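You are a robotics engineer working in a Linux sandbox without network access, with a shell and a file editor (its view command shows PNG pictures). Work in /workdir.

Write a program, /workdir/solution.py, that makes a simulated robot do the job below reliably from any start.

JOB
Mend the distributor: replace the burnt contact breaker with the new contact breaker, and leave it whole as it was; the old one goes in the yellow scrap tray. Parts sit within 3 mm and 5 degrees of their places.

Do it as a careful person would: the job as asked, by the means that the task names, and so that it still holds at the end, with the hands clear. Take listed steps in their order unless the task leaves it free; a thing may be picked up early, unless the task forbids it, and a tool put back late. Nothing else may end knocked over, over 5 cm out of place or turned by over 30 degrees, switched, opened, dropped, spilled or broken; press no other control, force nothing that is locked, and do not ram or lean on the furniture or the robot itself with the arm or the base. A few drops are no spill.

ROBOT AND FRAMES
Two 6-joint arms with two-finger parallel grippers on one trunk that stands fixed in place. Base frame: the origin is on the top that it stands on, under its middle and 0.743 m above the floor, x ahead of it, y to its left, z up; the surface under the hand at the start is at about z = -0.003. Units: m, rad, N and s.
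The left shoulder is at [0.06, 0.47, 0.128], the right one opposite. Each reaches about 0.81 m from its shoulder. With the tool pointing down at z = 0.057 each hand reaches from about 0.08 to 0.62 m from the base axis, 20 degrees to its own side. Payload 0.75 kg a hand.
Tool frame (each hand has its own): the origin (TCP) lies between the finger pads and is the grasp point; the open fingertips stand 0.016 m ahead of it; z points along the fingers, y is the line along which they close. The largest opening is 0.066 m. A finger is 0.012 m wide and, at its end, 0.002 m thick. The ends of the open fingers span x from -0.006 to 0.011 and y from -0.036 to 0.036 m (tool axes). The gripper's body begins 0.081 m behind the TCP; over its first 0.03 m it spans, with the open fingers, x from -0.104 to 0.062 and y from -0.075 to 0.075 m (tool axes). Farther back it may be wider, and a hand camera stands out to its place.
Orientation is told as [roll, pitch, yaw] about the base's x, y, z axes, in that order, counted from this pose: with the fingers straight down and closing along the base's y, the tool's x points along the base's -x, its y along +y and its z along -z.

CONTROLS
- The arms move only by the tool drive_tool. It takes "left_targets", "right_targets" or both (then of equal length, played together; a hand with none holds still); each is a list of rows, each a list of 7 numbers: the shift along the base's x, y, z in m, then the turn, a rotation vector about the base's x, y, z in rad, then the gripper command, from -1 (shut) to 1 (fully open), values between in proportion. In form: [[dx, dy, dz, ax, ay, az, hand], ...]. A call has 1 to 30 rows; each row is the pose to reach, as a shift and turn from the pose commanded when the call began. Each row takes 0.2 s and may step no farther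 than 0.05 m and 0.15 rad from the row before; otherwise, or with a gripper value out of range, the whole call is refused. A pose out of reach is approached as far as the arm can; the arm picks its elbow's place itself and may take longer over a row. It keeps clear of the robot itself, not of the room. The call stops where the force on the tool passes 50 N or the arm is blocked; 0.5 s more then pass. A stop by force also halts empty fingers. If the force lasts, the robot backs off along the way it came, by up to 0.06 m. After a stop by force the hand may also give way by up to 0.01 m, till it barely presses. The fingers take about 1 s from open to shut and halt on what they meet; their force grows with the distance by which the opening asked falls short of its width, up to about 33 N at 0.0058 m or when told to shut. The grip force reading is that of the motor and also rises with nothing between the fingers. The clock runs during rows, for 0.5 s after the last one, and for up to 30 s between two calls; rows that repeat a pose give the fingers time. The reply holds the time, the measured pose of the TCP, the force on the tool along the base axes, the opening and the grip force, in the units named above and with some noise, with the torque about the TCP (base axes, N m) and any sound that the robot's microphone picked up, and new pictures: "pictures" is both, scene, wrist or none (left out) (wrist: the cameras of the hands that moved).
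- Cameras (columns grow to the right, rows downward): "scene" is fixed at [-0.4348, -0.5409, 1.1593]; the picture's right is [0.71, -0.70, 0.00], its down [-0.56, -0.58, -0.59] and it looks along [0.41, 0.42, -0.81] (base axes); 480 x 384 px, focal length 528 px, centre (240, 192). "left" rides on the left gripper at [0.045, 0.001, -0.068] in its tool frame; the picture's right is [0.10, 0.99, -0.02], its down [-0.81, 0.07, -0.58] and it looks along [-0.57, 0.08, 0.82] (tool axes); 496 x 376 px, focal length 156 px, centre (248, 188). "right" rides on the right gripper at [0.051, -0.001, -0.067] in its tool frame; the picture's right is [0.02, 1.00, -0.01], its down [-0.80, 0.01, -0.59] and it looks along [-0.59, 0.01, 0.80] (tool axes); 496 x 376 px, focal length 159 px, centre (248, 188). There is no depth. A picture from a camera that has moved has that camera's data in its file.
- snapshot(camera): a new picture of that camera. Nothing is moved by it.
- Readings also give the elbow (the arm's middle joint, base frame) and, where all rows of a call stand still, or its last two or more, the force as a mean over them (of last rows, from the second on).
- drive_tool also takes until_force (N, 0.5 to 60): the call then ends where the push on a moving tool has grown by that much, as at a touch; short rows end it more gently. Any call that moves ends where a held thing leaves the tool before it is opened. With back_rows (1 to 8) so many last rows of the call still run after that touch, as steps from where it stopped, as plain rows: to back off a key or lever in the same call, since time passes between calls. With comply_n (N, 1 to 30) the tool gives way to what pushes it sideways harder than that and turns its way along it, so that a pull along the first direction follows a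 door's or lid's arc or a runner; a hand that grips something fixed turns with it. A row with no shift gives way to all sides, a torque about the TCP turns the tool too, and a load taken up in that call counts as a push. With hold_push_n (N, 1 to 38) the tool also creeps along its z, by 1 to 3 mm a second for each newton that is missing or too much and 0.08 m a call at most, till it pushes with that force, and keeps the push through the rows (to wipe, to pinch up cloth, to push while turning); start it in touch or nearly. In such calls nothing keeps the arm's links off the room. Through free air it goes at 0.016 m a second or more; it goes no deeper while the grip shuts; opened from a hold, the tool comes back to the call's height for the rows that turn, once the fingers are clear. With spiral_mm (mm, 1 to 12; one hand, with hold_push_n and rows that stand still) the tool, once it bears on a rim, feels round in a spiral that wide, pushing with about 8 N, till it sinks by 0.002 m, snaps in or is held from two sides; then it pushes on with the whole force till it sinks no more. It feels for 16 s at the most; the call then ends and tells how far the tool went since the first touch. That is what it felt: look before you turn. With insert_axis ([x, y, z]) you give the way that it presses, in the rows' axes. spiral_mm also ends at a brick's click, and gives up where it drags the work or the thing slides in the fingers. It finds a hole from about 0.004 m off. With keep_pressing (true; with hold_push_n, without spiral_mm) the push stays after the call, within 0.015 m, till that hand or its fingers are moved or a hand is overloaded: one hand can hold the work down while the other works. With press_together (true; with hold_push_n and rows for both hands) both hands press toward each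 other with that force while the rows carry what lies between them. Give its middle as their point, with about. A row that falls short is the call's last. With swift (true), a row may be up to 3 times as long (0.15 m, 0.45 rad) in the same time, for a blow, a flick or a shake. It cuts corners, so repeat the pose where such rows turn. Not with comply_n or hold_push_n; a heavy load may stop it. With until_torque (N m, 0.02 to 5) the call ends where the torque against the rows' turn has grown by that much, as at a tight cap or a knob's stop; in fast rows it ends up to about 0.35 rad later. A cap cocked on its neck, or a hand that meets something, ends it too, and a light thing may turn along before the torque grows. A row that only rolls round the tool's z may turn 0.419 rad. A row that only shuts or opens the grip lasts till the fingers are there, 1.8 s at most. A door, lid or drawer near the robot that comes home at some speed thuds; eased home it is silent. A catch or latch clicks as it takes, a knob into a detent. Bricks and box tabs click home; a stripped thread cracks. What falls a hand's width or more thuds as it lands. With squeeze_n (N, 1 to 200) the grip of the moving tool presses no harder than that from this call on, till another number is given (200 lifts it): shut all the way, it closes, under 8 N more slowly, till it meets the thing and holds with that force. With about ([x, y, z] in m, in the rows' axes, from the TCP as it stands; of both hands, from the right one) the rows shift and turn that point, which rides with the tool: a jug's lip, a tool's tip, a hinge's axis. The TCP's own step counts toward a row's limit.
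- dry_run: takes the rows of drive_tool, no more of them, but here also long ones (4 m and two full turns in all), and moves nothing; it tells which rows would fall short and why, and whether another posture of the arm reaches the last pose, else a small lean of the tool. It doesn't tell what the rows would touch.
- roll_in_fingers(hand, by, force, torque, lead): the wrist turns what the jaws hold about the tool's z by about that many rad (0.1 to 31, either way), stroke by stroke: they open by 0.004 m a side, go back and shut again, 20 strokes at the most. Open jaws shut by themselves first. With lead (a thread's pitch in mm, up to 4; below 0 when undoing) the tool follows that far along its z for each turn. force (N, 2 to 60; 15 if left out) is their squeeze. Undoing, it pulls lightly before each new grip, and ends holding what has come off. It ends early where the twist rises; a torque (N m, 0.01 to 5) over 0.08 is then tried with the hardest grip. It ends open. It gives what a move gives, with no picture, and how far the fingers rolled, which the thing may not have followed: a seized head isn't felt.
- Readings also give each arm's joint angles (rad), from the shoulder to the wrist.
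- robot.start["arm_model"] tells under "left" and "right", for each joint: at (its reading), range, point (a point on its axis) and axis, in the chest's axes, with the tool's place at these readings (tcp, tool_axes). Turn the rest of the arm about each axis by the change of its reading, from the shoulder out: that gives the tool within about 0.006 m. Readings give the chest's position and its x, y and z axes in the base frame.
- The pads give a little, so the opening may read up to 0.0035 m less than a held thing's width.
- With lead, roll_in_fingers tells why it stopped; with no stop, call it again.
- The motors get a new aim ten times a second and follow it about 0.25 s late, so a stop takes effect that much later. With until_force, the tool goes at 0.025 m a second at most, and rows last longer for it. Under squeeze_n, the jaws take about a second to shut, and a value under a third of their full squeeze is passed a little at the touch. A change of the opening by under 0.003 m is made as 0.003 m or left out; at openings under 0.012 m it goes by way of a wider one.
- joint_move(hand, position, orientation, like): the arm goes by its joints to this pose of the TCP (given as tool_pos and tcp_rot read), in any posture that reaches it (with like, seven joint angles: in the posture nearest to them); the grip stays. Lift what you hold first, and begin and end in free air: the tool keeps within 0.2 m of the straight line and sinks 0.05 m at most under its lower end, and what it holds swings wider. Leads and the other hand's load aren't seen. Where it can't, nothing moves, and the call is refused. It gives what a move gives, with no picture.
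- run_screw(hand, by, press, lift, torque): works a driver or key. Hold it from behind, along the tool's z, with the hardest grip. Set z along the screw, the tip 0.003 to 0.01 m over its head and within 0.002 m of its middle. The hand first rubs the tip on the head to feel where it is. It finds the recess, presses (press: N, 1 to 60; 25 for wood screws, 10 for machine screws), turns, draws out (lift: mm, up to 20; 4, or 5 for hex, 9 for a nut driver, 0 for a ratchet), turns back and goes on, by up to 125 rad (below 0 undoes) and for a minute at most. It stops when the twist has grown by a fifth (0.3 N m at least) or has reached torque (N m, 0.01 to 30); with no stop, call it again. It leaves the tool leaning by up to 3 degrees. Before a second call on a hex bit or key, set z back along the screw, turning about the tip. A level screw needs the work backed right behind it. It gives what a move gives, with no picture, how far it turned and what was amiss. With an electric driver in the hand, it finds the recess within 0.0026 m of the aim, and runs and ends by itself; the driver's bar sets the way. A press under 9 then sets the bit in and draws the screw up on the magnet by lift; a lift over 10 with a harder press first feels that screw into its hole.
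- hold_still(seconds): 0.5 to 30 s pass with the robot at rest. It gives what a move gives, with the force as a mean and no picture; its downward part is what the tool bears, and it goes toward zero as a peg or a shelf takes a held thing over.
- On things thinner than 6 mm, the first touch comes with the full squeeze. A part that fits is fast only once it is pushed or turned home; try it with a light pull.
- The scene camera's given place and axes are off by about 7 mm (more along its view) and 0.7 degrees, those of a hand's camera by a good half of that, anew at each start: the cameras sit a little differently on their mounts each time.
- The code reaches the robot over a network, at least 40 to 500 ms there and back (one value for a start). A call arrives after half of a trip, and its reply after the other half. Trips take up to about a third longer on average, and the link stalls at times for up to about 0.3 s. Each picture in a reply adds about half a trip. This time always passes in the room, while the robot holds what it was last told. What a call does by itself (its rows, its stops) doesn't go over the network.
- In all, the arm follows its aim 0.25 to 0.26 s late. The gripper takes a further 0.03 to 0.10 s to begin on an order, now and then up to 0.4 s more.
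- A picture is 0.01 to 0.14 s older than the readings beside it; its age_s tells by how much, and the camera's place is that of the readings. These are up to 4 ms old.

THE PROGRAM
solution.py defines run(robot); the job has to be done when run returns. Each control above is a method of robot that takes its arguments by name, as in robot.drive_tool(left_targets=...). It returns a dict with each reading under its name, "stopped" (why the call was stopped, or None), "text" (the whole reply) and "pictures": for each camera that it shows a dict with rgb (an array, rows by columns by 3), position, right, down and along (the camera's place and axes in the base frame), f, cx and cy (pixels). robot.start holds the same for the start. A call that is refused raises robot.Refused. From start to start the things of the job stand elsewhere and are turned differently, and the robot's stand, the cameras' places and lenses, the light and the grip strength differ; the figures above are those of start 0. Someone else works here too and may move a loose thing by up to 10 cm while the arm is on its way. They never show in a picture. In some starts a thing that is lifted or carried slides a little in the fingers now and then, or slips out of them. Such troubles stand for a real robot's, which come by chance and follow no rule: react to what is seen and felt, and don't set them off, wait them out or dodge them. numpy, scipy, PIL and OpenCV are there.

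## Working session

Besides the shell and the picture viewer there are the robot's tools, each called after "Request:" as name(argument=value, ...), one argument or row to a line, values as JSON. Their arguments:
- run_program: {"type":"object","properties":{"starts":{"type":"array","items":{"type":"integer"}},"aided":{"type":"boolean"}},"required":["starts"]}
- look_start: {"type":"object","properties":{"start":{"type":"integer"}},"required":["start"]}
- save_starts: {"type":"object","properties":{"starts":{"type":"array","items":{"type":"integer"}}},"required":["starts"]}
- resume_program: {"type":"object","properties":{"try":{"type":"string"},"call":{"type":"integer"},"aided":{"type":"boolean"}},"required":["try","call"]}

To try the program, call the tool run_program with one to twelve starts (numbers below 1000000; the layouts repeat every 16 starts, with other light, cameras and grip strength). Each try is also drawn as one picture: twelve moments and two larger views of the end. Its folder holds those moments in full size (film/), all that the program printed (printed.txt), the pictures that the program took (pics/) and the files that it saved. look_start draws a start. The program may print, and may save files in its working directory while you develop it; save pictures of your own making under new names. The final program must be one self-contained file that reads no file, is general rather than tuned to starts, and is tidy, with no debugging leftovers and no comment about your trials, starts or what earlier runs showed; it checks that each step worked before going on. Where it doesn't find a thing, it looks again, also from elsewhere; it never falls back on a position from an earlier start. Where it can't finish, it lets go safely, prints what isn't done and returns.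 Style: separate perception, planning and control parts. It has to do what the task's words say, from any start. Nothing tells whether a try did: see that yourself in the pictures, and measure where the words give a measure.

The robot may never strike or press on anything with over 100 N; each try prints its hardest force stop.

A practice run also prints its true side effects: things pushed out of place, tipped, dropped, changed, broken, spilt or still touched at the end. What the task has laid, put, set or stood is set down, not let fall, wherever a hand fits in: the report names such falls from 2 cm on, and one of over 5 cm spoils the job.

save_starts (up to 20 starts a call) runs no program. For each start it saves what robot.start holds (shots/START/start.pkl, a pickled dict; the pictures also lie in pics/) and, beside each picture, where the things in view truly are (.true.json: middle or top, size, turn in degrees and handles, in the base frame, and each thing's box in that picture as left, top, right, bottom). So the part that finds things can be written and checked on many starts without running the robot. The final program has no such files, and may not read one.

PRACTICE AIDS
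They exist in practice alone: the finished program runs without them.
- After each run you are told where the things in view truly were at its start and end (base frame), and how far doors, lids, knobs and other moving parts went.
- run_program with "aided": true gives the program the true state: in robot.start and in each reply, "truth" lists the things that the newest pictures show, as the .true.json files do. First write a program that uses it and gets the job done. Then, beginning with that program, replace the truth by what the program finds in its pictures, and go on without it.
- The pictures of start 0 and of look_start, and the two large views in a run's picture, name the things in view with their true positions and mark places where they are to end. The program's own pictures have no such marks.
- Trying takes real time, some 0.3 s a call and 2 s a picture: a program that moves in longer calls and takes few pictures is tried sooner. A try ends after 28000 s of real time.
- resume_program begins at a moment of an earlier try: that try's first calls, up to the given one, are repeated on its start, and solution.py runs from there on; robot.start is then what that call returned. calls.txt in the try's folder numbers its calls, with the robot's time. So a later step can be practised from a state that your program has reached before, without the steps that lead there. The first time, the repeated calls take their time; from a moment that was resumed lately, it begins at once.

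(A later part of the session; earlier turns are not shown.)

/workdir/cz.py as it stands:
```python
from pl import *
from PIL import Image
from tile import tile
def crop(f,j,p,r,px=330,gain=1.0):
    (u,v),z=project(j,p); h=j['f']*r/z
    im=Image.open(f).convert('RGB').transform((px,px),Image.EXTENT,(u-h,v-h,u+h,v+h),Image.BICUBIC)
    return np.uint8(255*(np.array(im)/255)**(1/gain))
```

View /workdir/view/a.png

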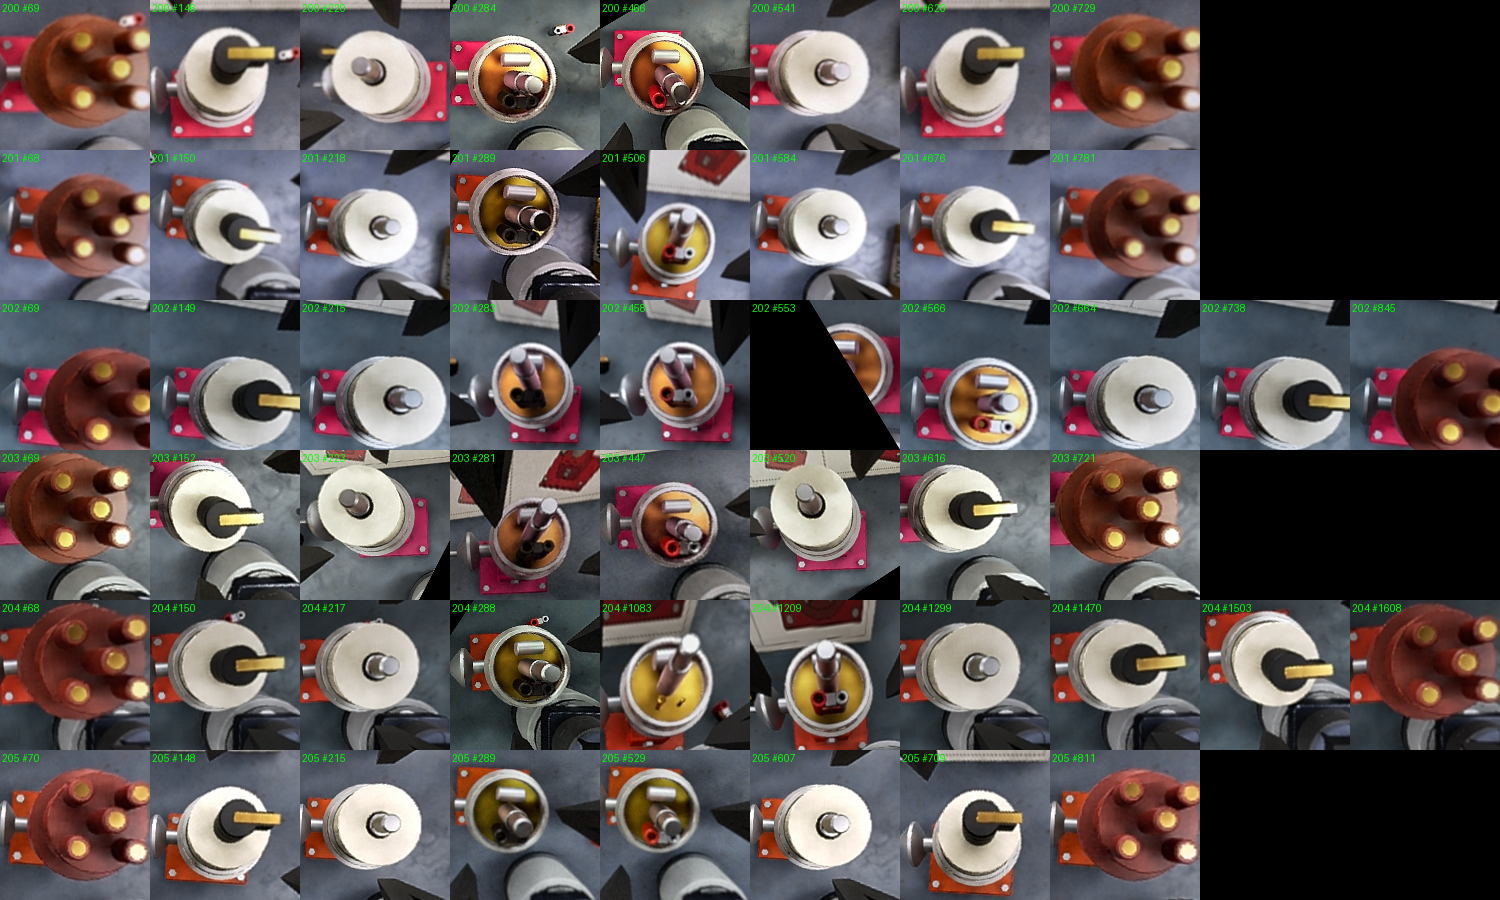

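```bash
cd /workdir && python sheet.py 038 206 207 208 209 210 211 && cmp prog.py solution.py && wc -l solution.py
```

```text
2317 solution.py
```

View /workdir/view/a.png

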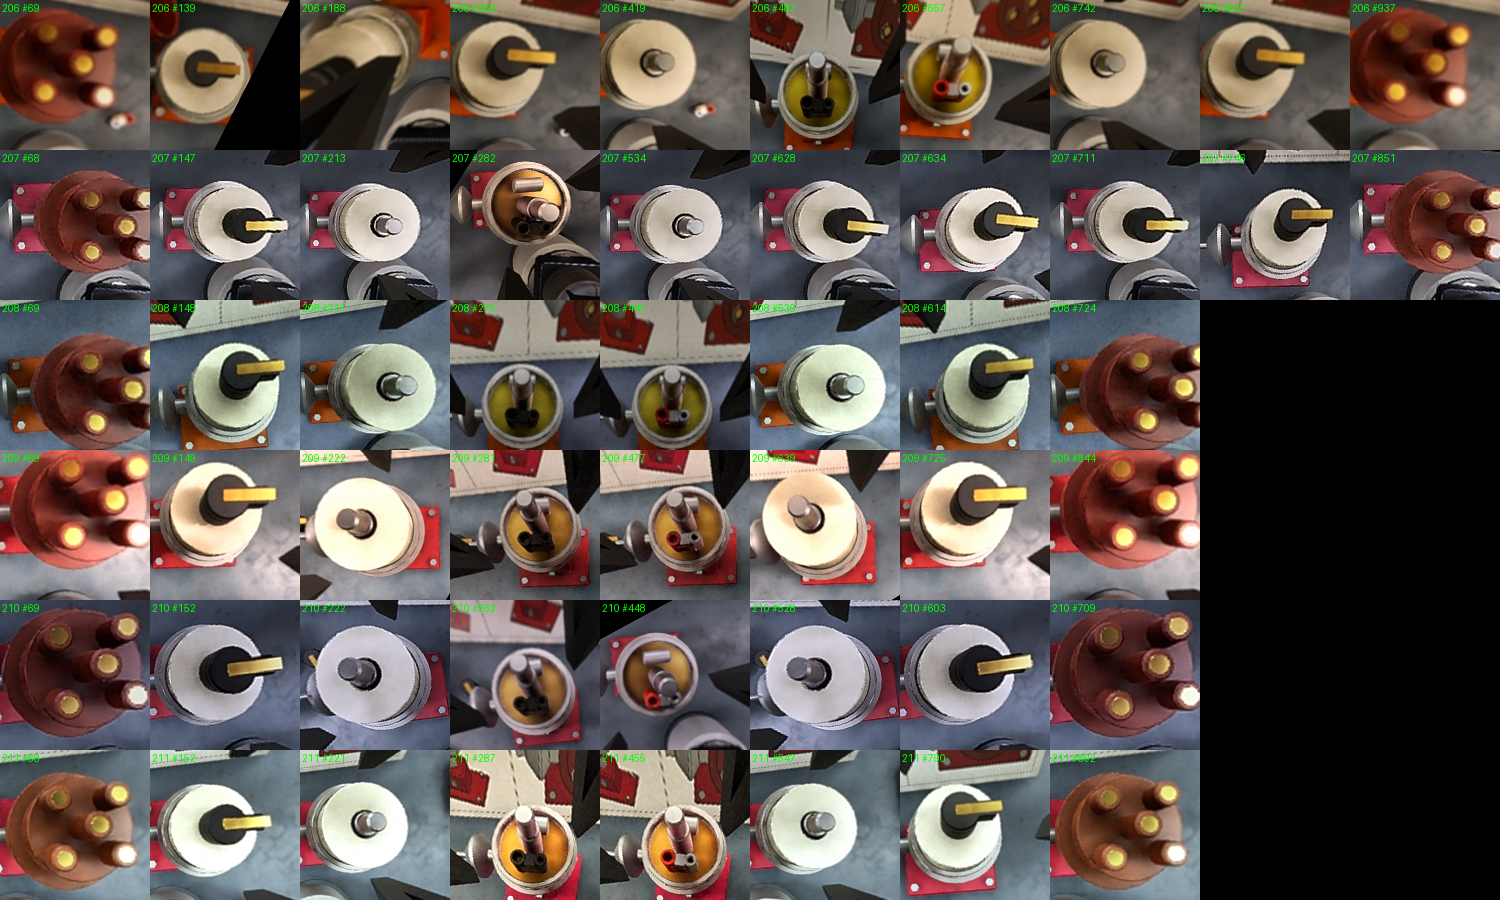

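```bash
cd /workdir && cat src/60_control.py
```

```text
# ======================================================================================
# Control
# ======================================================================================

class Arm:
    """Drives one arm in calibrated coordinates, and makes up for its joints' sag and friction."""

    GIVE = np.array([0, 0.0039, 0.0027, 0.0039, 0.0039, 0])               # rad for a newton metre
    WEIGHT = 9.0                                                          # newtons by which the hand sags
    FRICTION = np.array([0.003, 0.0034, 0.0075, 0.0024, 0.0037, 0.0036])  # rad by which a joint trails
    LOAD_FRICTION = np.array([0, 0.016, 0, 0, 0, 0])                      # and more for each metre of lever

    def __init__(self, robot, hand):
        self.robot, self.hand = robot, hand
        self.side = 1 if hand == "left" else -1
        self.kin = Kinematics(robot.start, hand)
        self.aimed_opening = FULL_OPENING
        self.clicked = self.holding = False
        self._note(robot.start)
        self._start_afresh()

    def _note(self, reply):
        self.read_joints = self.kin.joints(read_tool(reply, self.hand))
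        self.opening = reply[self.hand + "_gripper_width"]
        self.force = np.array(reply[self.hand + "_contact_force"])
        self.clicked |= any(sound in str(reply.get("heard")) for sound in ("snap", "click"))

    def _start_afresh(self):
        """Work out from the readings alone where the motors aim."""
        self.meant = self.read_joints.copy()  # the readings that the last move was to end at
        self.drift = np.zeros(6)              # the way that each joint last moved
        self.command = self._aim(self.meant, self.force[2])

    @property
    def tool(self):
        return self.kin.tool(self.read_joints + self.kin.offsets)

    @property
    def goal(self):
        return self.kin.tool(self.meant + self.kin.offsets)

    def look(self, load=None):
        reply = self.robot.snapshot(camera=self.hand)
        return View(self.kin, reply["pictures"][self.hand], self.opening, load)

    def _drive(self, steps, **options):
        grip = float(np.clip(2 * self.aimed_opening / FULL_OPENING - 1, -1, 1))
        rows = [[*map(float, step), grip] for step in steps]
        reply = self.robot.drive_tool(**{self.hand + "_targets": rows}, **options)
        slipped = self.holding and (reply[self.hand + "_finger_force"] < 3 or "left the tool" in reply["text"]
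                                    or reply[self.hand + "_gripper_width"] < self.opening - 5 * MM)
        self._note(reply)
        self.holding &= not slipped
        cut_short = reply["stopped"] or "now the measured one" in reply["text"] or "out of reach" in reply["text"]
        if cut_short or "hold_push_n" in options:
            self._start_afresh()
        if slipped:
            raise Setback("the grip has given way")
        if cut_short:
            raise CutShort(f"the {self.hand} arm {reply['stopped'] or 'fell short'}")

    def _aim(self, readings, push):
        """The command under which the arm goes on to these joint readings, and pushes down with this force."""
        levers = self.kin.jacobian(readings)[2]
        friction = self.FRICTION + self.LOAD_FRICTION * np.abs(levers)
        self.drift = np.clip(self.drift + (readings - self.meant) / friction, -1, 1)
        self.meant = readings
        return self.kin.tool(readings + (self.WEIGHT - push) * self.GIVE * levers + friction * self.drift)

    def _play(self, path, push=0.0):
        """Pass through these joint angles."""
        for begin in range(0, len(path), 29):
            aims = [self._aim(q - self.kin.offsets, push) for q in path[begin:begin + 29]]
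            steps = [difference(aim, self.command) for aim in aims]
            if np.linalg.norm(steps[0][:3]) > 0.045 or np.linalg.norm(steps[0][3:]) > 0.14:
                steps.insert(0, steps[0] / 2)
            self.command = aims[-1]
            self._drive(steps)

    def _path(self, target, pace):
        return straight_path(self.kin, self.meant + self.kin.offsets, self.kin.joints(target), pace)

    def _learn(self, gain, except_along=np.zeros(3)):
        """Put a share of the present miss down to the command."""
        miss = np.clip(difference(self.tool, self.goal), -0.02, 0.02)
        miss[:3] -= except_along * (miss[:3] @ except_along)
        self.command = displaced(self.command, gain * miss)

    def grip(self, opening, **options):
        self.aimed_opening, self.holding = opening, False
        self._drive(np.zeros((3, 6)), **options)
        self.holding = opening == 0 and self.opening > MM

    def move(self, target, pace):
        """Go along a straight line, by `pace` in each row."""
        self._play(self._path(target, pace))

    def travel(self, target):
        """Go through free air and come to rest within some millimetres of `target`."""
        path = self._path(target, 0.03)
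        try:
            self._play(path + 2 * path[-1:])
        except CutShort:
            self.kin.barred.append(self.tool)
            raise
        self._learn(0.3)

    def creep(self, target, steer=True, resistance=5.0):
        """Feel the way to `target` in small steps; false where something is met first.

        The tool is steered along its line unless something else guides it.
        """
        line = difference(target, self.goal)
        if np.linalg.norm(line[:3]) < MM:
            return True
        ahead = unit(line[:3])
        stuck, free_force = 0.0, max(-self.force @ ahead, 3.0)
        while (left := difference(target, self.tool)[:3] @ ahead) > 0.7 * MM:
            step, before = np.clip(0.7 * left, MM, 3 * MM if left < 0.025 else 6 * MM), self.tool
            self.move(pose(self.goal[:3, 3] + step * ahead, target[:3, :3]), 0.55 * step)
            moved, force = difference(self.tool, before)[:3] @ ahead, -self.force @ ahead
            stuck = stuck + step - moved if moved < 0.6 * step else 0.0
            rise = (force - free_force) / resistance
            if stuck > 3 * MM * resistance or (stuck > 2.5 * MM and rise > 1) or rise > 2.2:
                return False
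            if not stuck:
                free_force += np.clip(force - free_force, -1, 0.4)
                self._learn(0.5 * steer, ahead)
        return True

    def line_up(self, way, point, tolerance):
        """Go from the way's entry to its gate until a point of the tool arrives there closely."""
        for attempt in range(5):
            if not self.creep(way.gate):
                raise Setback("the hand met something on its way")
            miss = apply(self.tool, point) - apply(way.gate, point)
            off_line = np.linalg.norm(np.cross(miss, unit(difference(way.gate, way.entry)[:3])))
            turned = np.linalg.norm(difference(self.tool, way.gate)[3:])
            if max(off_line / tolerance, turned / (1.2 * DEG)) < 1 + 0.25 * attempt:
                return
            self.move(shifted(way.gate, RUN_UP * unit(difference(way.entry, way.gate)[:3])), 4 * MM)
        raise Setback("the hand did not get on its line")

    def seek(self):
        """Feel round under a light push until what is held sinks into its seat."""
        self.relax()
        with contextlib.suppress(CutShort):
            self._drive(np.zeros((3, 6)), hold_push_n=8, spiral_mm=4, insert_axis=[0, 0, -1])

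    def press(self, force):
        """Press straight down, harder and harder, until it clicks or `force` is reached; then ease off."""
        for push in np.arange(3, 1.5 * force + 3, 3):
            if self.clicked or self.force[2] >= force:
                break
            self._play(2 * [self.meant + self.kin.offsets], push)
        self.relax()

    def relax(self):
        """Stay where the tool is, without pushing or pulling."""
        self.drift, self.meant = self.drift / 2, self.read_joints.copy()
        self._play(2 * [self.meant + self.kin.offsets])
```

```bash
cd /workdir && cat src/70_job.py
```

```text
# ======================================================================================
# The job
# ======================================================================================

class Job:
    """Carries out the repair with one arm at a time, while the other rests."""

    ATTEMPTS, TRIES_IN_ONE_GRIP = 24, 6

    def __init__(self, robot):
        self.arms = [Arm(robot, "left"), Arm(robot, "right")]
        self.arm = self.bench = self.planner = None
        self.held = self.grip = None
        self.tries_in_grip = 0

    def steps(self):
        """What has to be done, in its order."""
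        return [("survey the bench", self.survey),
                ("take off the cap", lambda: self.take_off(self.bench.cap)),
                ("take off the rotor arm", lambda: self.take_off(self.bench.rotor)),
                ("take off the dust shield", lambda: self.take_off(self.bench.shield)),
                ("put the burnt breaker in the tray", self.scrap),
                ("fit the new breaker", lambda: self.fit(self.bench.breaker)),
                ("put the dust shield back", lambda: self.fit(self.bench.shield)),
                ("put the rotor arm back", lambda: self.fit(self.bench.rotor)),
                ("put the cap back", lambda: self.fit(self.bench.cap)),
                ("see that the burnt breaker is still in the tray", self.scrap)]

    # ---- steps ----

    def survey(self):
        """Calibrate the arms and find the things; if need be once more, from other places."""
        for arm in self.arms:
            arm.travel(resting_pose(arm.side))
        try:
            self.survey_from(0)
        except StepFailed as failure:
            print(f"survey: {failure}; looking again")
            self.survey_from(0.02)

    def survey_from(self, farther):
        calibrator = Calibrator(arm.kin for arm in self.arms)
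        for arm in reversed(self.arms):
            for tool in survey_poses(arm.side, farther):
                if arm.kin.margin(tool) > 0.03:
                    arm.travel(tool)
                    calibrator.add(arm.look())
            arm.travel(resting_pose(arm.side))
        calibrator.solve()
        self.bench = Bench(calibrator.views, calibrator.cloud)
        self.planner = Planner(self.bench, [arm.kin for arm in self.arms])

    def take_off(self, part):
        self.persist(part, lambda: self.transfer(part, Stage.STANDING))

    def scrap(self):
        burnt = self.bench.burnt
        self.persist(burnt, lambda: self.lies_in_tray(burnt)
                     or (self.transfer(burnt, Stage.GOAL) and self.lies_in_tray(burnt)))

    def fit(self, part):
        self.persist(part, lambda: self.transfer(part, Stage.GOAL) and self.secure(part))

    def persist(self, part, attempt):
        for _ in range(self.ATTEMPTS):
            try:
                self.recover()
                if attempt():
                    return
            except Setback as setback:
                print(f"{part.name}: {setback}; trying again")
        raise StepFailed(f"the {part.name} did not get to its place")

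    def transfer(self, part, stage):
        """Take a part and put it down as near to a stage as one grip allows; true if it has got there."""
        stages = list(Stage)[stage:]
        if self.held is None:
            self.take(part, stages)
        return self.put(stages) == stage

    def secure(self, part):
        """Check that a part sits in its seat, and press it home if it does not."""
        in_line, is_home = self.seating(part)
        if in_line and not is_home and part is not self.bench.shield:
            self.press_from_above(part)
            in_line, is_home = self.seating(part)
        return in_line and is_home

    # ---- moving about ----

    def free_arms(self):
        """The arms that may move now, the one in use first."""
        return [self.arm] if self.held else sorted(self.arms, key=lambda arm: arm is not self.arm)

    def use(self, kin):
        arm = next(arm for arm in self.arms if arm.kin is kin)
        if self.arm not in (None, arm):
            self.go(resting_pose(self.arm.side))
        self.arm = arm

    @property
    def load(self):
        return self.held and self.bench.shape(self.held, inverse(self.grip.tool))

    def try_to_go(self, target):
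        space = self.planner.space(self.arm.kin, self.arm.opening, self.load)
        for needed in (NEAR_GAPS[0], MM, -3 * MM):
            if (start := space.way_out(self.arm.goal, needed)) is not None:
                break
        else:
            return False
        route = space.route(start, target)
        if route and not self.arm.creep(start, resistance=8):
            raise Setback("the hand met something on its way")
        for tool in route or ():
            self.arm.travel(tool)
            self.check_hold()
        return bool(route)

    def go(self, target):
        if not self.try_to_go(target):
            raise Setback(f"there is no free way for the {self.arm.hand} arm")

    def open(self, opening):
        if self.held is None and abs(self.arm.aimed_opening - opening) > MM:
            self.arm.grip(opening)

    # ---- looking ----

    def look_from(self, tools):
        views = []
        for tool in tools:
            if self.try_to_go(tool):
                self.open(FULL_OPENING)
                views.append(self.arm.look(self.load))
        return views

    def look_round(self, part, count=3, least_rise=0.032):
        """Views of where a part is believed to be, with the hand that much above it; if need be by the other arm."""
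        for arm in self.free_arms():
            space = self.planner.space(arm.kin, FULL_OPENING, self.load)
            if tools := space.viewpoints(part.thing, self.bench.things(part), count + part.fallen, least_rise):
                self.use(arm.kin)
                if views := self.look_from(tools[::1 if arm.meant[5] < 0 else -1]):
                    return views
        return []

    def look_over(self):
        """Views of the whole bench."""
        views = []
        for arm in self.free_arms():
            self.use(arm.kin)
            space = self.planner.space(arm.kin, FULL_OPENING, self.load)
            views += self.look_from([view.tool for view in self.bench.overview
                                     if view.kin is arm.kin and space.gap(view.tool) >= TRAVEL_GAP])
        return views

    def search(self, part):
        """Look over the bench, and closely at all that may be the part."""
        last_seen = part.thing
        for _ in range(2):
            views = self.look_over()
            if part is self.bench.tray:
                self.bench.spot_tray(views)
            else:
                any(self.examine(part, guess) for guess in self.bench.suspects(part, views))
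            if not part.lost:
                return
            part.thing, part.fallen = last_seen, part is not self.bench.tray
        raise StepFailed(f"the {part.name} is nowhere to be seen")

    def examine(self, part, guess):
        part.thing = guess
        self.mind_cap(part, guess.frame)
        self.use(self.planner.nearest_arm(guess))
        views = self.look_round(part, least_rise=0.032 + part.fallen * guess.ball[1])
        return bool(views) and self.bench.measure(part, views)

    def inspect(self, part):
        """Measure a part from close by; gives the views."""
        views = self.look_round(part)
        if not views:
            raise StepFailed(f"there is no way to look at the {part.name}")
        if not self.bench.measure(part, views):
            raise Setback(f"the {part.name} is not where it should be")
        return views

    def check_neighbours(self, part, views):
        """See to the other loose things that these views do not show in their places."""
        for other in self.bench.parts:
            if other is not part and not other.seated and self.bench.seems_gone(other, views):
                self.check_place(other)

    def check_place(self, part):
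        """See from above that a loose thing is where it was."""
        if self.held is None:
            self.use(self.planner.nearest_arm(part.thing))
        part.lost = any(self.bench.has_moved(part, view) for view in self.look_round(part, 1, 0.06))
        if part.lost:
            raise Setback(f"the {part.name} has been moved")

    def mind_cap(self, part, place):
        """Check on the parked cap before the hand goes low near it, since it is tall enough to be in the way."""
        cap = self.bench.cap
        if not (part is cap or cap.seated or self.bench.is_on_top(place)) and cap.thing:
            if distance(cap.thing.frame, place) < 0.28:
                self.check_place(cap)

    def lies_in_tray(self, part):
        if part is self.held or not self.bench.is_in_tray(part):
            return False
        self.check_place(self.bench.tray)
        self.inspect(part)
        return self.bench.is_in_tray(part)

    def seating(self, part):
        """Whether a part is in line with its seat, and whether it is all the way down."""
        views = self.inspect(part)
        part.thing, _ = fit_edges(part.thing, views, leeway(2, 3, 4, 3 if part.period else 0), self.bench.things(part))
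        miss = difference(part.thing.frame, part.seat)
        most_proud = 0.6 * MM if part.clicks and not self.arm.clicked else 2 * MM
        return (np.hypot(*miss[:2]) < 2.8 * MM and abs(miss[5]) < 3.2 * DEG,
                -3 * MM < miss[2] < most_proud and np.hypot(*miss[3:5]) < 3.5 * DEG)

    # ---- taking ----

    def take(self, part, stages):
        self.mind_cap(part, part.thing.frame)
        self.use(self.planner.nearest_arm(part.thing) if part.fallen else self.planner.choose_grip(part, stages)[0])
        self.check_neighbours(part, self.inspect(part))
        kin, grip, way = self.planner.choose_grip(part, stages)
        lift = self.planner.lift(part, part.thing.frame)
        self.use(kin)
        self.open(self.planner.opening(grip.hold))
        try:
            self.reach_round(part, grip, way)
            self.close_on(part, grip)
        except Setback:
            self.planner.bad_tools.append(way.end)
            raise
        if not self.arm.creep(shifted(self.arm.goal, lift * UP), resistance=25):
            raise Setback("it does not come up")
        self.check_hold()

    def reach_round(self, part, grip, way):
        self.go(way.hover)
        if self.bench.has_moved(part, self.arm.look()):
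            raise Setback("it has been moved")
        if not self.arm.creep(way.entry):
            raise Setback("the hand met something on its way")
        play = (self.arm.opening - grip.hold.width * self.bench.scale * MM) / 2
        self.arm.line_up(way, PAD_POINT, np.clip(play / 3, 0.7 * MM, 1.2 * MM))
        if self.bench.has_moved(part, self.arm.look()):
            raise Setback("it has been moved")
        if not self.arm.creep(way.end) and np.linalg.norm(difference(way.end, self.arm.tool)[:3]) > 4 * MM:
            self.arm.move(way.entry, 5 * MM)
            raise Setback("the fingers did not get round it")

    def close_on(self, part, grip):
        self.arm.grip(0, squeeze_n=part.squeeze)
        if not self.fits_fingers(grip):
            self.release(grip)
            raise Setback("the fingers did not close on it")
        self.arm.relax()
        in_hand = part.thing.at(inverse(self.arm.tool) @ part.thing.frame)
        axis = in_hand.frame[:3, 2]
        squared = in_hand.turned(np.cross(axis, unit(axis * [1, 0, 1])), PAD_POINT)
        centred = shifted(squared.frame, -squared.to_world(grip.hold.point) * [0, 1, 0])
        self.held, self.grip, self.tries_in_grip = part, Grip(inverse(centred), grip.hold), 0
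        part.thing, part.seated = None, False

    def fits_fingers(self, grip):
        width = grip.hold.width * self.bench.scale * MM
        return max(width - 4.5 * MM, MM) < self.arm.opening < width + 4 * MM

    def check_hold(self):
        if self.held and not self.fits_fingers(self.grip):
            raise Setback("it has slipped out of the fingers")

    # ---- putting down ----

    def check_grip(self):
        """See how the held part lies in the fingers; gives how far it has moved there."""
        view = self.arm.look()
        believed = self.bench.shape(self.held, view.tool @ inverse(self.grip.tool))
        seen, score = fit_in_hand(believed, view, self.bench.things(), is_round=not self.held.period)
        if score < Bench.GLIMPSED:
            return 0.0
        self.grip = Grip(inverse(seen.frame) @ view.tool, self.grip.hold)
        return seen.offset_from(believed)

    def choose_way(self, stages):
        return self.planner.choose_way(self.arm.kin, self.held, self.grip, stages)

    def put(self, stages):
        part = self.held
        self.tries_in_grip += 1
        if self.tries_in_grip > self.TRIES_IN_ONE_GRIP:
            stages = [stage for stage in stages if stage != Stage.GOAL]
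        self.check_grip()
        stage, way = self.choose_way(stages)
        if part.scrap and stage == Stage.GOAL:
            self.check_place(self.bench.tray)
        self.mind_cap(part, way.end)
        for _ in range(3):
            self.go(way.hover)
            slid = self.check_grip()
            stage, way = self.choose_way(list(Stage)[stage:])
            if slid < 1.5 * MM and distance(way.hover, self.arm.goal) < 5 * MM:
                break
        else:
            self.go(way.hover)
        if not self.arm.creep(way.entry):
            raise Setback("it met something on its way")
        at_seat = stage == Stage.GOAL and not part.scrap
        if at_seat:
            self.insert(part, way)
        else:
            self.set_down(way)
        part.thing, part.seated = self.bench.shape(part, way.end @ inverse(self.grip.tool)), at_seat
        part.fallen = not at_seat and (part.fallen or tilt(part.thing.frame) > 10 * DEG)
        self.release(self.grip)
        return stage

    def set_down(self, way):
        highest = way.end[2, 3] + (7 if self.tries_in_grip == 1 else 15) * MM
        if self.arm.creep(shifted(way.end, -14 * MM * UP)) or self.arm.tool[2, 3] > highest:
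            self.planner.bad_spots.append(way.end[:3, 3])
            self.arm.move(way.entry, 5 * MM)
            raise Setback("it did not come to rest where it should")
        self.arm.relax()

    def insert(self, part, way):
        arm = self.arm
        arm.clicked = False
        arm.line_up(way, inverse(self.grip.tool)[:3, 3], 0.6 * MM)
        if self.check_grip() > 1.5 * MM:
            arm.move(way.entry, 5 * MM)
            raise Setback("it has slid in the fingers")
        for seeks_left in (2, 1, 0):
            arm.creep(at_height(arm.goal, way.end[2, 3] - 3 * MM), steer=False, resistance=9 - 2 * seeks_left)
            if arm.tool[2, 3] - way.end[2, 3] < 2.8 * MM or arm.clicked:
                break
            if not seeks_left:
                arm.move(way.entry, 5 * MM)
                raise Setback("it caught before its seat")
            arm.seek()
        arm.press(32 if part.clicks else 10)

    def press_from_above(self, part):
        arms = sorted(self.arms, key=lambda arm: arm is not self.arm)
        arm, way = next(((arm, way) for arm in arms if (way := self.planner.pressing_way(arm.kin, part))), (None, None))
        if arm is None:
            raise StepFailed(f"no hand gets at the top of the {part.name}")
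        self.use(arm.kin)
        self.open(0)
        self.go(way.hover)
        arm.creep(way.entry)
        arm.line_up(way, PAD_POINT, 1.5 * MM)
        arm.clicked = False
        arm.creep(shifted(way.end, -8 * MM * UP), steer=False)
        arm.press(42 if part.clicks else 20)
        arm.creep(way.entry)

    def release(self, grip):
        """Open the fingers and draw them back."""
        self.held = self.grip = None
        self.arm.grip(self.planner.opening(grip.hold))
        self.arm.creep(self.arm.goal @ pose([0, 0, -0.024]))

    # ---- when things go wrong ----

    def recover(self):
        """Open the hand if its part has left the grip, and find whatever is lost."""
        if self.held and not (self.arm.holding and self.fits_fingers(self.grip)):
            part, grip = self.held, self.grip
            part.thing = self.bench.dropped(part, self.arm.tool @ inverse(grip.tool))
            part.lost = part.fallen = True
            self.held = self.grip = None
            self.arm.grip(self.planner.opening(grip.hold))
        for part in (self.bench.cap, *reversed(self.bench.parts)):
            if part.lost:
                self.search(part)

    def let_go(self):
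        """Set down what is held, and take the hands out of the way."""
        if self.held:
            with contextlib.suppress(StepFailed):
                self.persist(self.held, lambda: self.held is None or self.put(list(Stage)[1:]))
        if self.held:
            with contextlib.suppress(StepFailed):
                self.arm.creep(at_height(self.arm.goal, self.bench.floor))
            self.release(self.grip)
        if self.arm:
            self.go(resting_pose(self.arm.side))


def run(robot):
    job = Job(robot)
    steps = job.steps()
    try:
        while steps:
            steps[0][1]()
            steps.pop(0)
        print("The distributor is mended.")
    except Exception as failure:
        print(f"Stopped: {failure}. Not done: {', '.join(name for name, _ in steps)}.")
    try:
        job.let_go()
    except Exception as failure:
        print(f"The hands are not clear: {failure}.")
```

```bash
cd /workdir && ls runs/038_start204 | head; cat runs/038_start204/printed.txt; grep -n -i "stop\|force" runs/038_start204/calls.txt | head -20; head -5 runs/038_start204/calls.txt; df -h /workdir | tail -1; cat devjob.py
```

```text
calls.txt
film
film.png
pics
printed.txt
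solution.py
new breaker: the grip has given way; trying again
new breaker: the grip has given way; trying again
rotor arm: the left arm stopped in row 2 (left hand): the force on the tool passed its limit at 50 N (the readings are from after the stop); the commanded pose is now the measured one; trying again
rotor arm: the left arm stopped in row 2 (left hand): the force on the tool passed its limit at 50 N (the readings are from after the stop); the commanded pose is now the measured one; trying again
The distributor is mended.
1 2.8 s drive_tool
2 4.9 s drive_tool
3 7.5 s drive_tool
4 7.7 s snapshot
5 11.1 s drive_tool
/dev/vda        252G  5.6G   76G   7% /
"""dev only: logging and checkpoints round prog"""
import sys,pickle,time,os,functools
import prog
from prog import *
from dev import wrap_run
R=None
def direction(a,b): return unit(a[:3,3]-b[:3,3])
NAMES={'cap':'distributor cap','rotor arm':'rotor arm','dust shield':'dust shield','burnt breaker':'burnt contact breaker','new breaker':'contact breaker','scrap tray':'scrap tray'}
def desc(t): return 'None' if t is None else '%s yaw %.1f tilt %.1f'%(t.position/MM,heading(t.frame)/DEG,tilt(t.frame)/DEG)
def tdesc(T): return '%s yaw %.0f lean %.0f'%(T[:3,3]/MM,heading(T)/DEG,180-tilt(T)/DEG)
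def tru(part):
    t=R.truth.get(NAMES[part.name])
    return '' if t is None else 'TRUE %s yaw %s tilt %s'%(np.r_[t['centre'][:2],t['foot_top_z'][0]]/MM,t.get('yaw'),t.get('tilt'))
def after(cls,name):
    def deco(fn):
        old=getattr(cls,name)
        @functools.wraps(old)
        def new(*a,**k):
            t=time.process_time(); r=old(*a,**k)
            try: fn(r,time.process_time()-t,*a,**k)
            except Exception as e: print('hook error',name,repr(e))
            return r
        setattr(cls,name,new)
    return deco
def before(cls,name):
    def deco(fn):
        old=getattr(cls,name)
        @functools.wraps(old)
        def new(*a,**k):
            fn(*a,**k); return old(*a,**k)
        setattr(cls,name,new)
    return deco
def P(*a): print('#%d'%R.n,*a)
trace=[]
@after(Arm,'_note')
def _(r,t,s,reply): trace.append((s.tool,s.force.copy(),s.opening))
def traced(name):
    old=getattr(Arm,name)
    def new(s,*a,**k):
        i=len(trace); T0=s.tool; r='exc'
        try: r=old(s,*a,**k); return r
        finally:
            if len(trace)>i:
                if name=='creep':
                    T=a[0]; ah=direction(T,T0); d=difference(s.tool,T)
                    P('   creep',s.hand[0],'->',r,'dir',ah,'miss',d[:3]/MM,d[3:]/DEG,' '.join('%.1f/%.0f'%(difference(T,x)[:3]@ah/MM,-f@ah) for x,f,w in trace[i:]))
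                else: P('  ',name,s.hand[0],'clicked',s.clicked,' '.join('%.1f/%.0f'%((x[2,3]-T0[2,3])/MM,f[2]) for x,f,w in trace[i:]),'side',(s.tool-T0)[:2,3]/MM)
    setattr(Arm,name,new)
for n in("creep","press","relax","seek"): traced(n)
@after(Arm,'travel')
def _(r,t,s,T):
    if R.job.bench: P('   travel',s.hand[0],tdesc(T),'miss',difference(s.tool,T)[:3]/MM)
@after(Arm,'grip')
def _(r,t,s,w,**k): P('   grip %.1f -> %.1f'%(w/MM,s.opening/MM),k)
@after(prog,'settle')
def _(r,t,g,v,*a): P('     settle',len(v),'views',desc(r[0]),'score %.2f cpu %.1f'%(r[1],t))
@after(Bench,'measure')
def _(r,t,s,part,views): P('  measure',part.name,r,desc(part.thing),tru(part))
@after(Bench,'spot_tray')
def _(r,t,s,views): P('  spot tray',desc(s.tray.thing),tru(s.tray))
@after(Bench,'spot_breaker')
def _(r,t,s,views): P('  spot breaker',desc(s.breaker.thing),tru(s.breaker))
@after(Bench,'suspects')
def _(r,t,s,part,views): P('  suspects',part.name,len(views),'views',[(g.position/MM).round().astype(int).tolist() for g in r],tru(part))
@after(Bench,'_fit_fallen')
def _(r,t,s,part,views): P('  fallen',part.name,len(views),'views',desc(r[0]),'c',r[0].centre/MM,'score %.2f cpu %.0f'%(r[1],t))
@after(Bench,'seems_gone')
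def _(r,t,s,part,views):
    if r: P('  seems_gone',part.name,tru(part))
@after(Bench,'has_moved')
def _(r,t,s,part,view): P('  has_moved',part.name,r,tru(part))
@after(Bench,'set_distributor')
def _(r,t,s,cap): P('  distributor',desc(cap),'s %.3f'%cap.scale,tru(s.cap))
@after(prog,'fit_in_hand')
def _(r,t,th,v,*o,**k):
    d=difference(inverse(v.tool)@r[0].frame,inverse(v.tool)@th.frame); P('  in hand: moved',d[:3]/MM,d[3:]/DEG,'score %.2f'%r[1],desc(r[0]),tru(R.job.held),'w %.1f'%(v.opening/MM))
@after(Planner,'choose_grip')
def _(r,t,s,part,o): P('  choose_grip',part.name,'L' if r[0].shoulder[1]>0 else 'R','w',r[1].hold.width,tdesc(r[2].end),'cpu %.1f'%t)
@after(Job,'choose_way')
def _(r,t,s,o): P('  choose_way',r[0].name,tdesc(r[1].end),'cpu %.1f'%t)
@after(Job,'seating')
def _(r,t,s,part):
    d=difference(part.thing.frame,part.seat); P('  sits_right',part.name,all(r),d[:3]/MM,d[3:]/DEG,tru(part))
def save(job,name):
    for a in job.arms: a.robot=None
    pickle.dump(job,open('ck_%d_%s.pkl'%(R.n,name),'wb'))
    for a in job.arms: a.robot=R
def make(ck=None,first=0,last=99,hook=None):
    @wrap_run
    def run(robot):
        global R; R=robot
        old=Job.steps
        if ck: robot.start=pickle.load(open('/workdir/shots/0/start.pkl','rb'))
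        def steps(s):
            R.job=s
            if ck:
                s.__dict__.update(pickle.load(open('/workdir/runs/'+ck,'rb')).__dict__)
                for a in s.arms: a.robot=R; a.kin.__dict__.setdefault('barred',[])
            def mk(i,name,fn):
                def f():
                    P('=====',i,name,'t=%.0f'%R.t)
                    if i: save(s,'s%d'%i)
                    if hook: hook(s,i)
                    fn()
                return name,f
            return [mk(i,*x) for i,x in enumerate(old(s))][first:last+1]
        Job.steps=steps; said=[]
        def pr(*a): said.append('#%d '%R.n+' '.join(map(str,a))); P('!!!!',*a)
        prog.print=pr
        prog.run(robot)
        save(R.job,'s99')
        return ' | '.join(said)[-330:]+' calls %d t %.0f'%(R.n,R.t)
    return run
```

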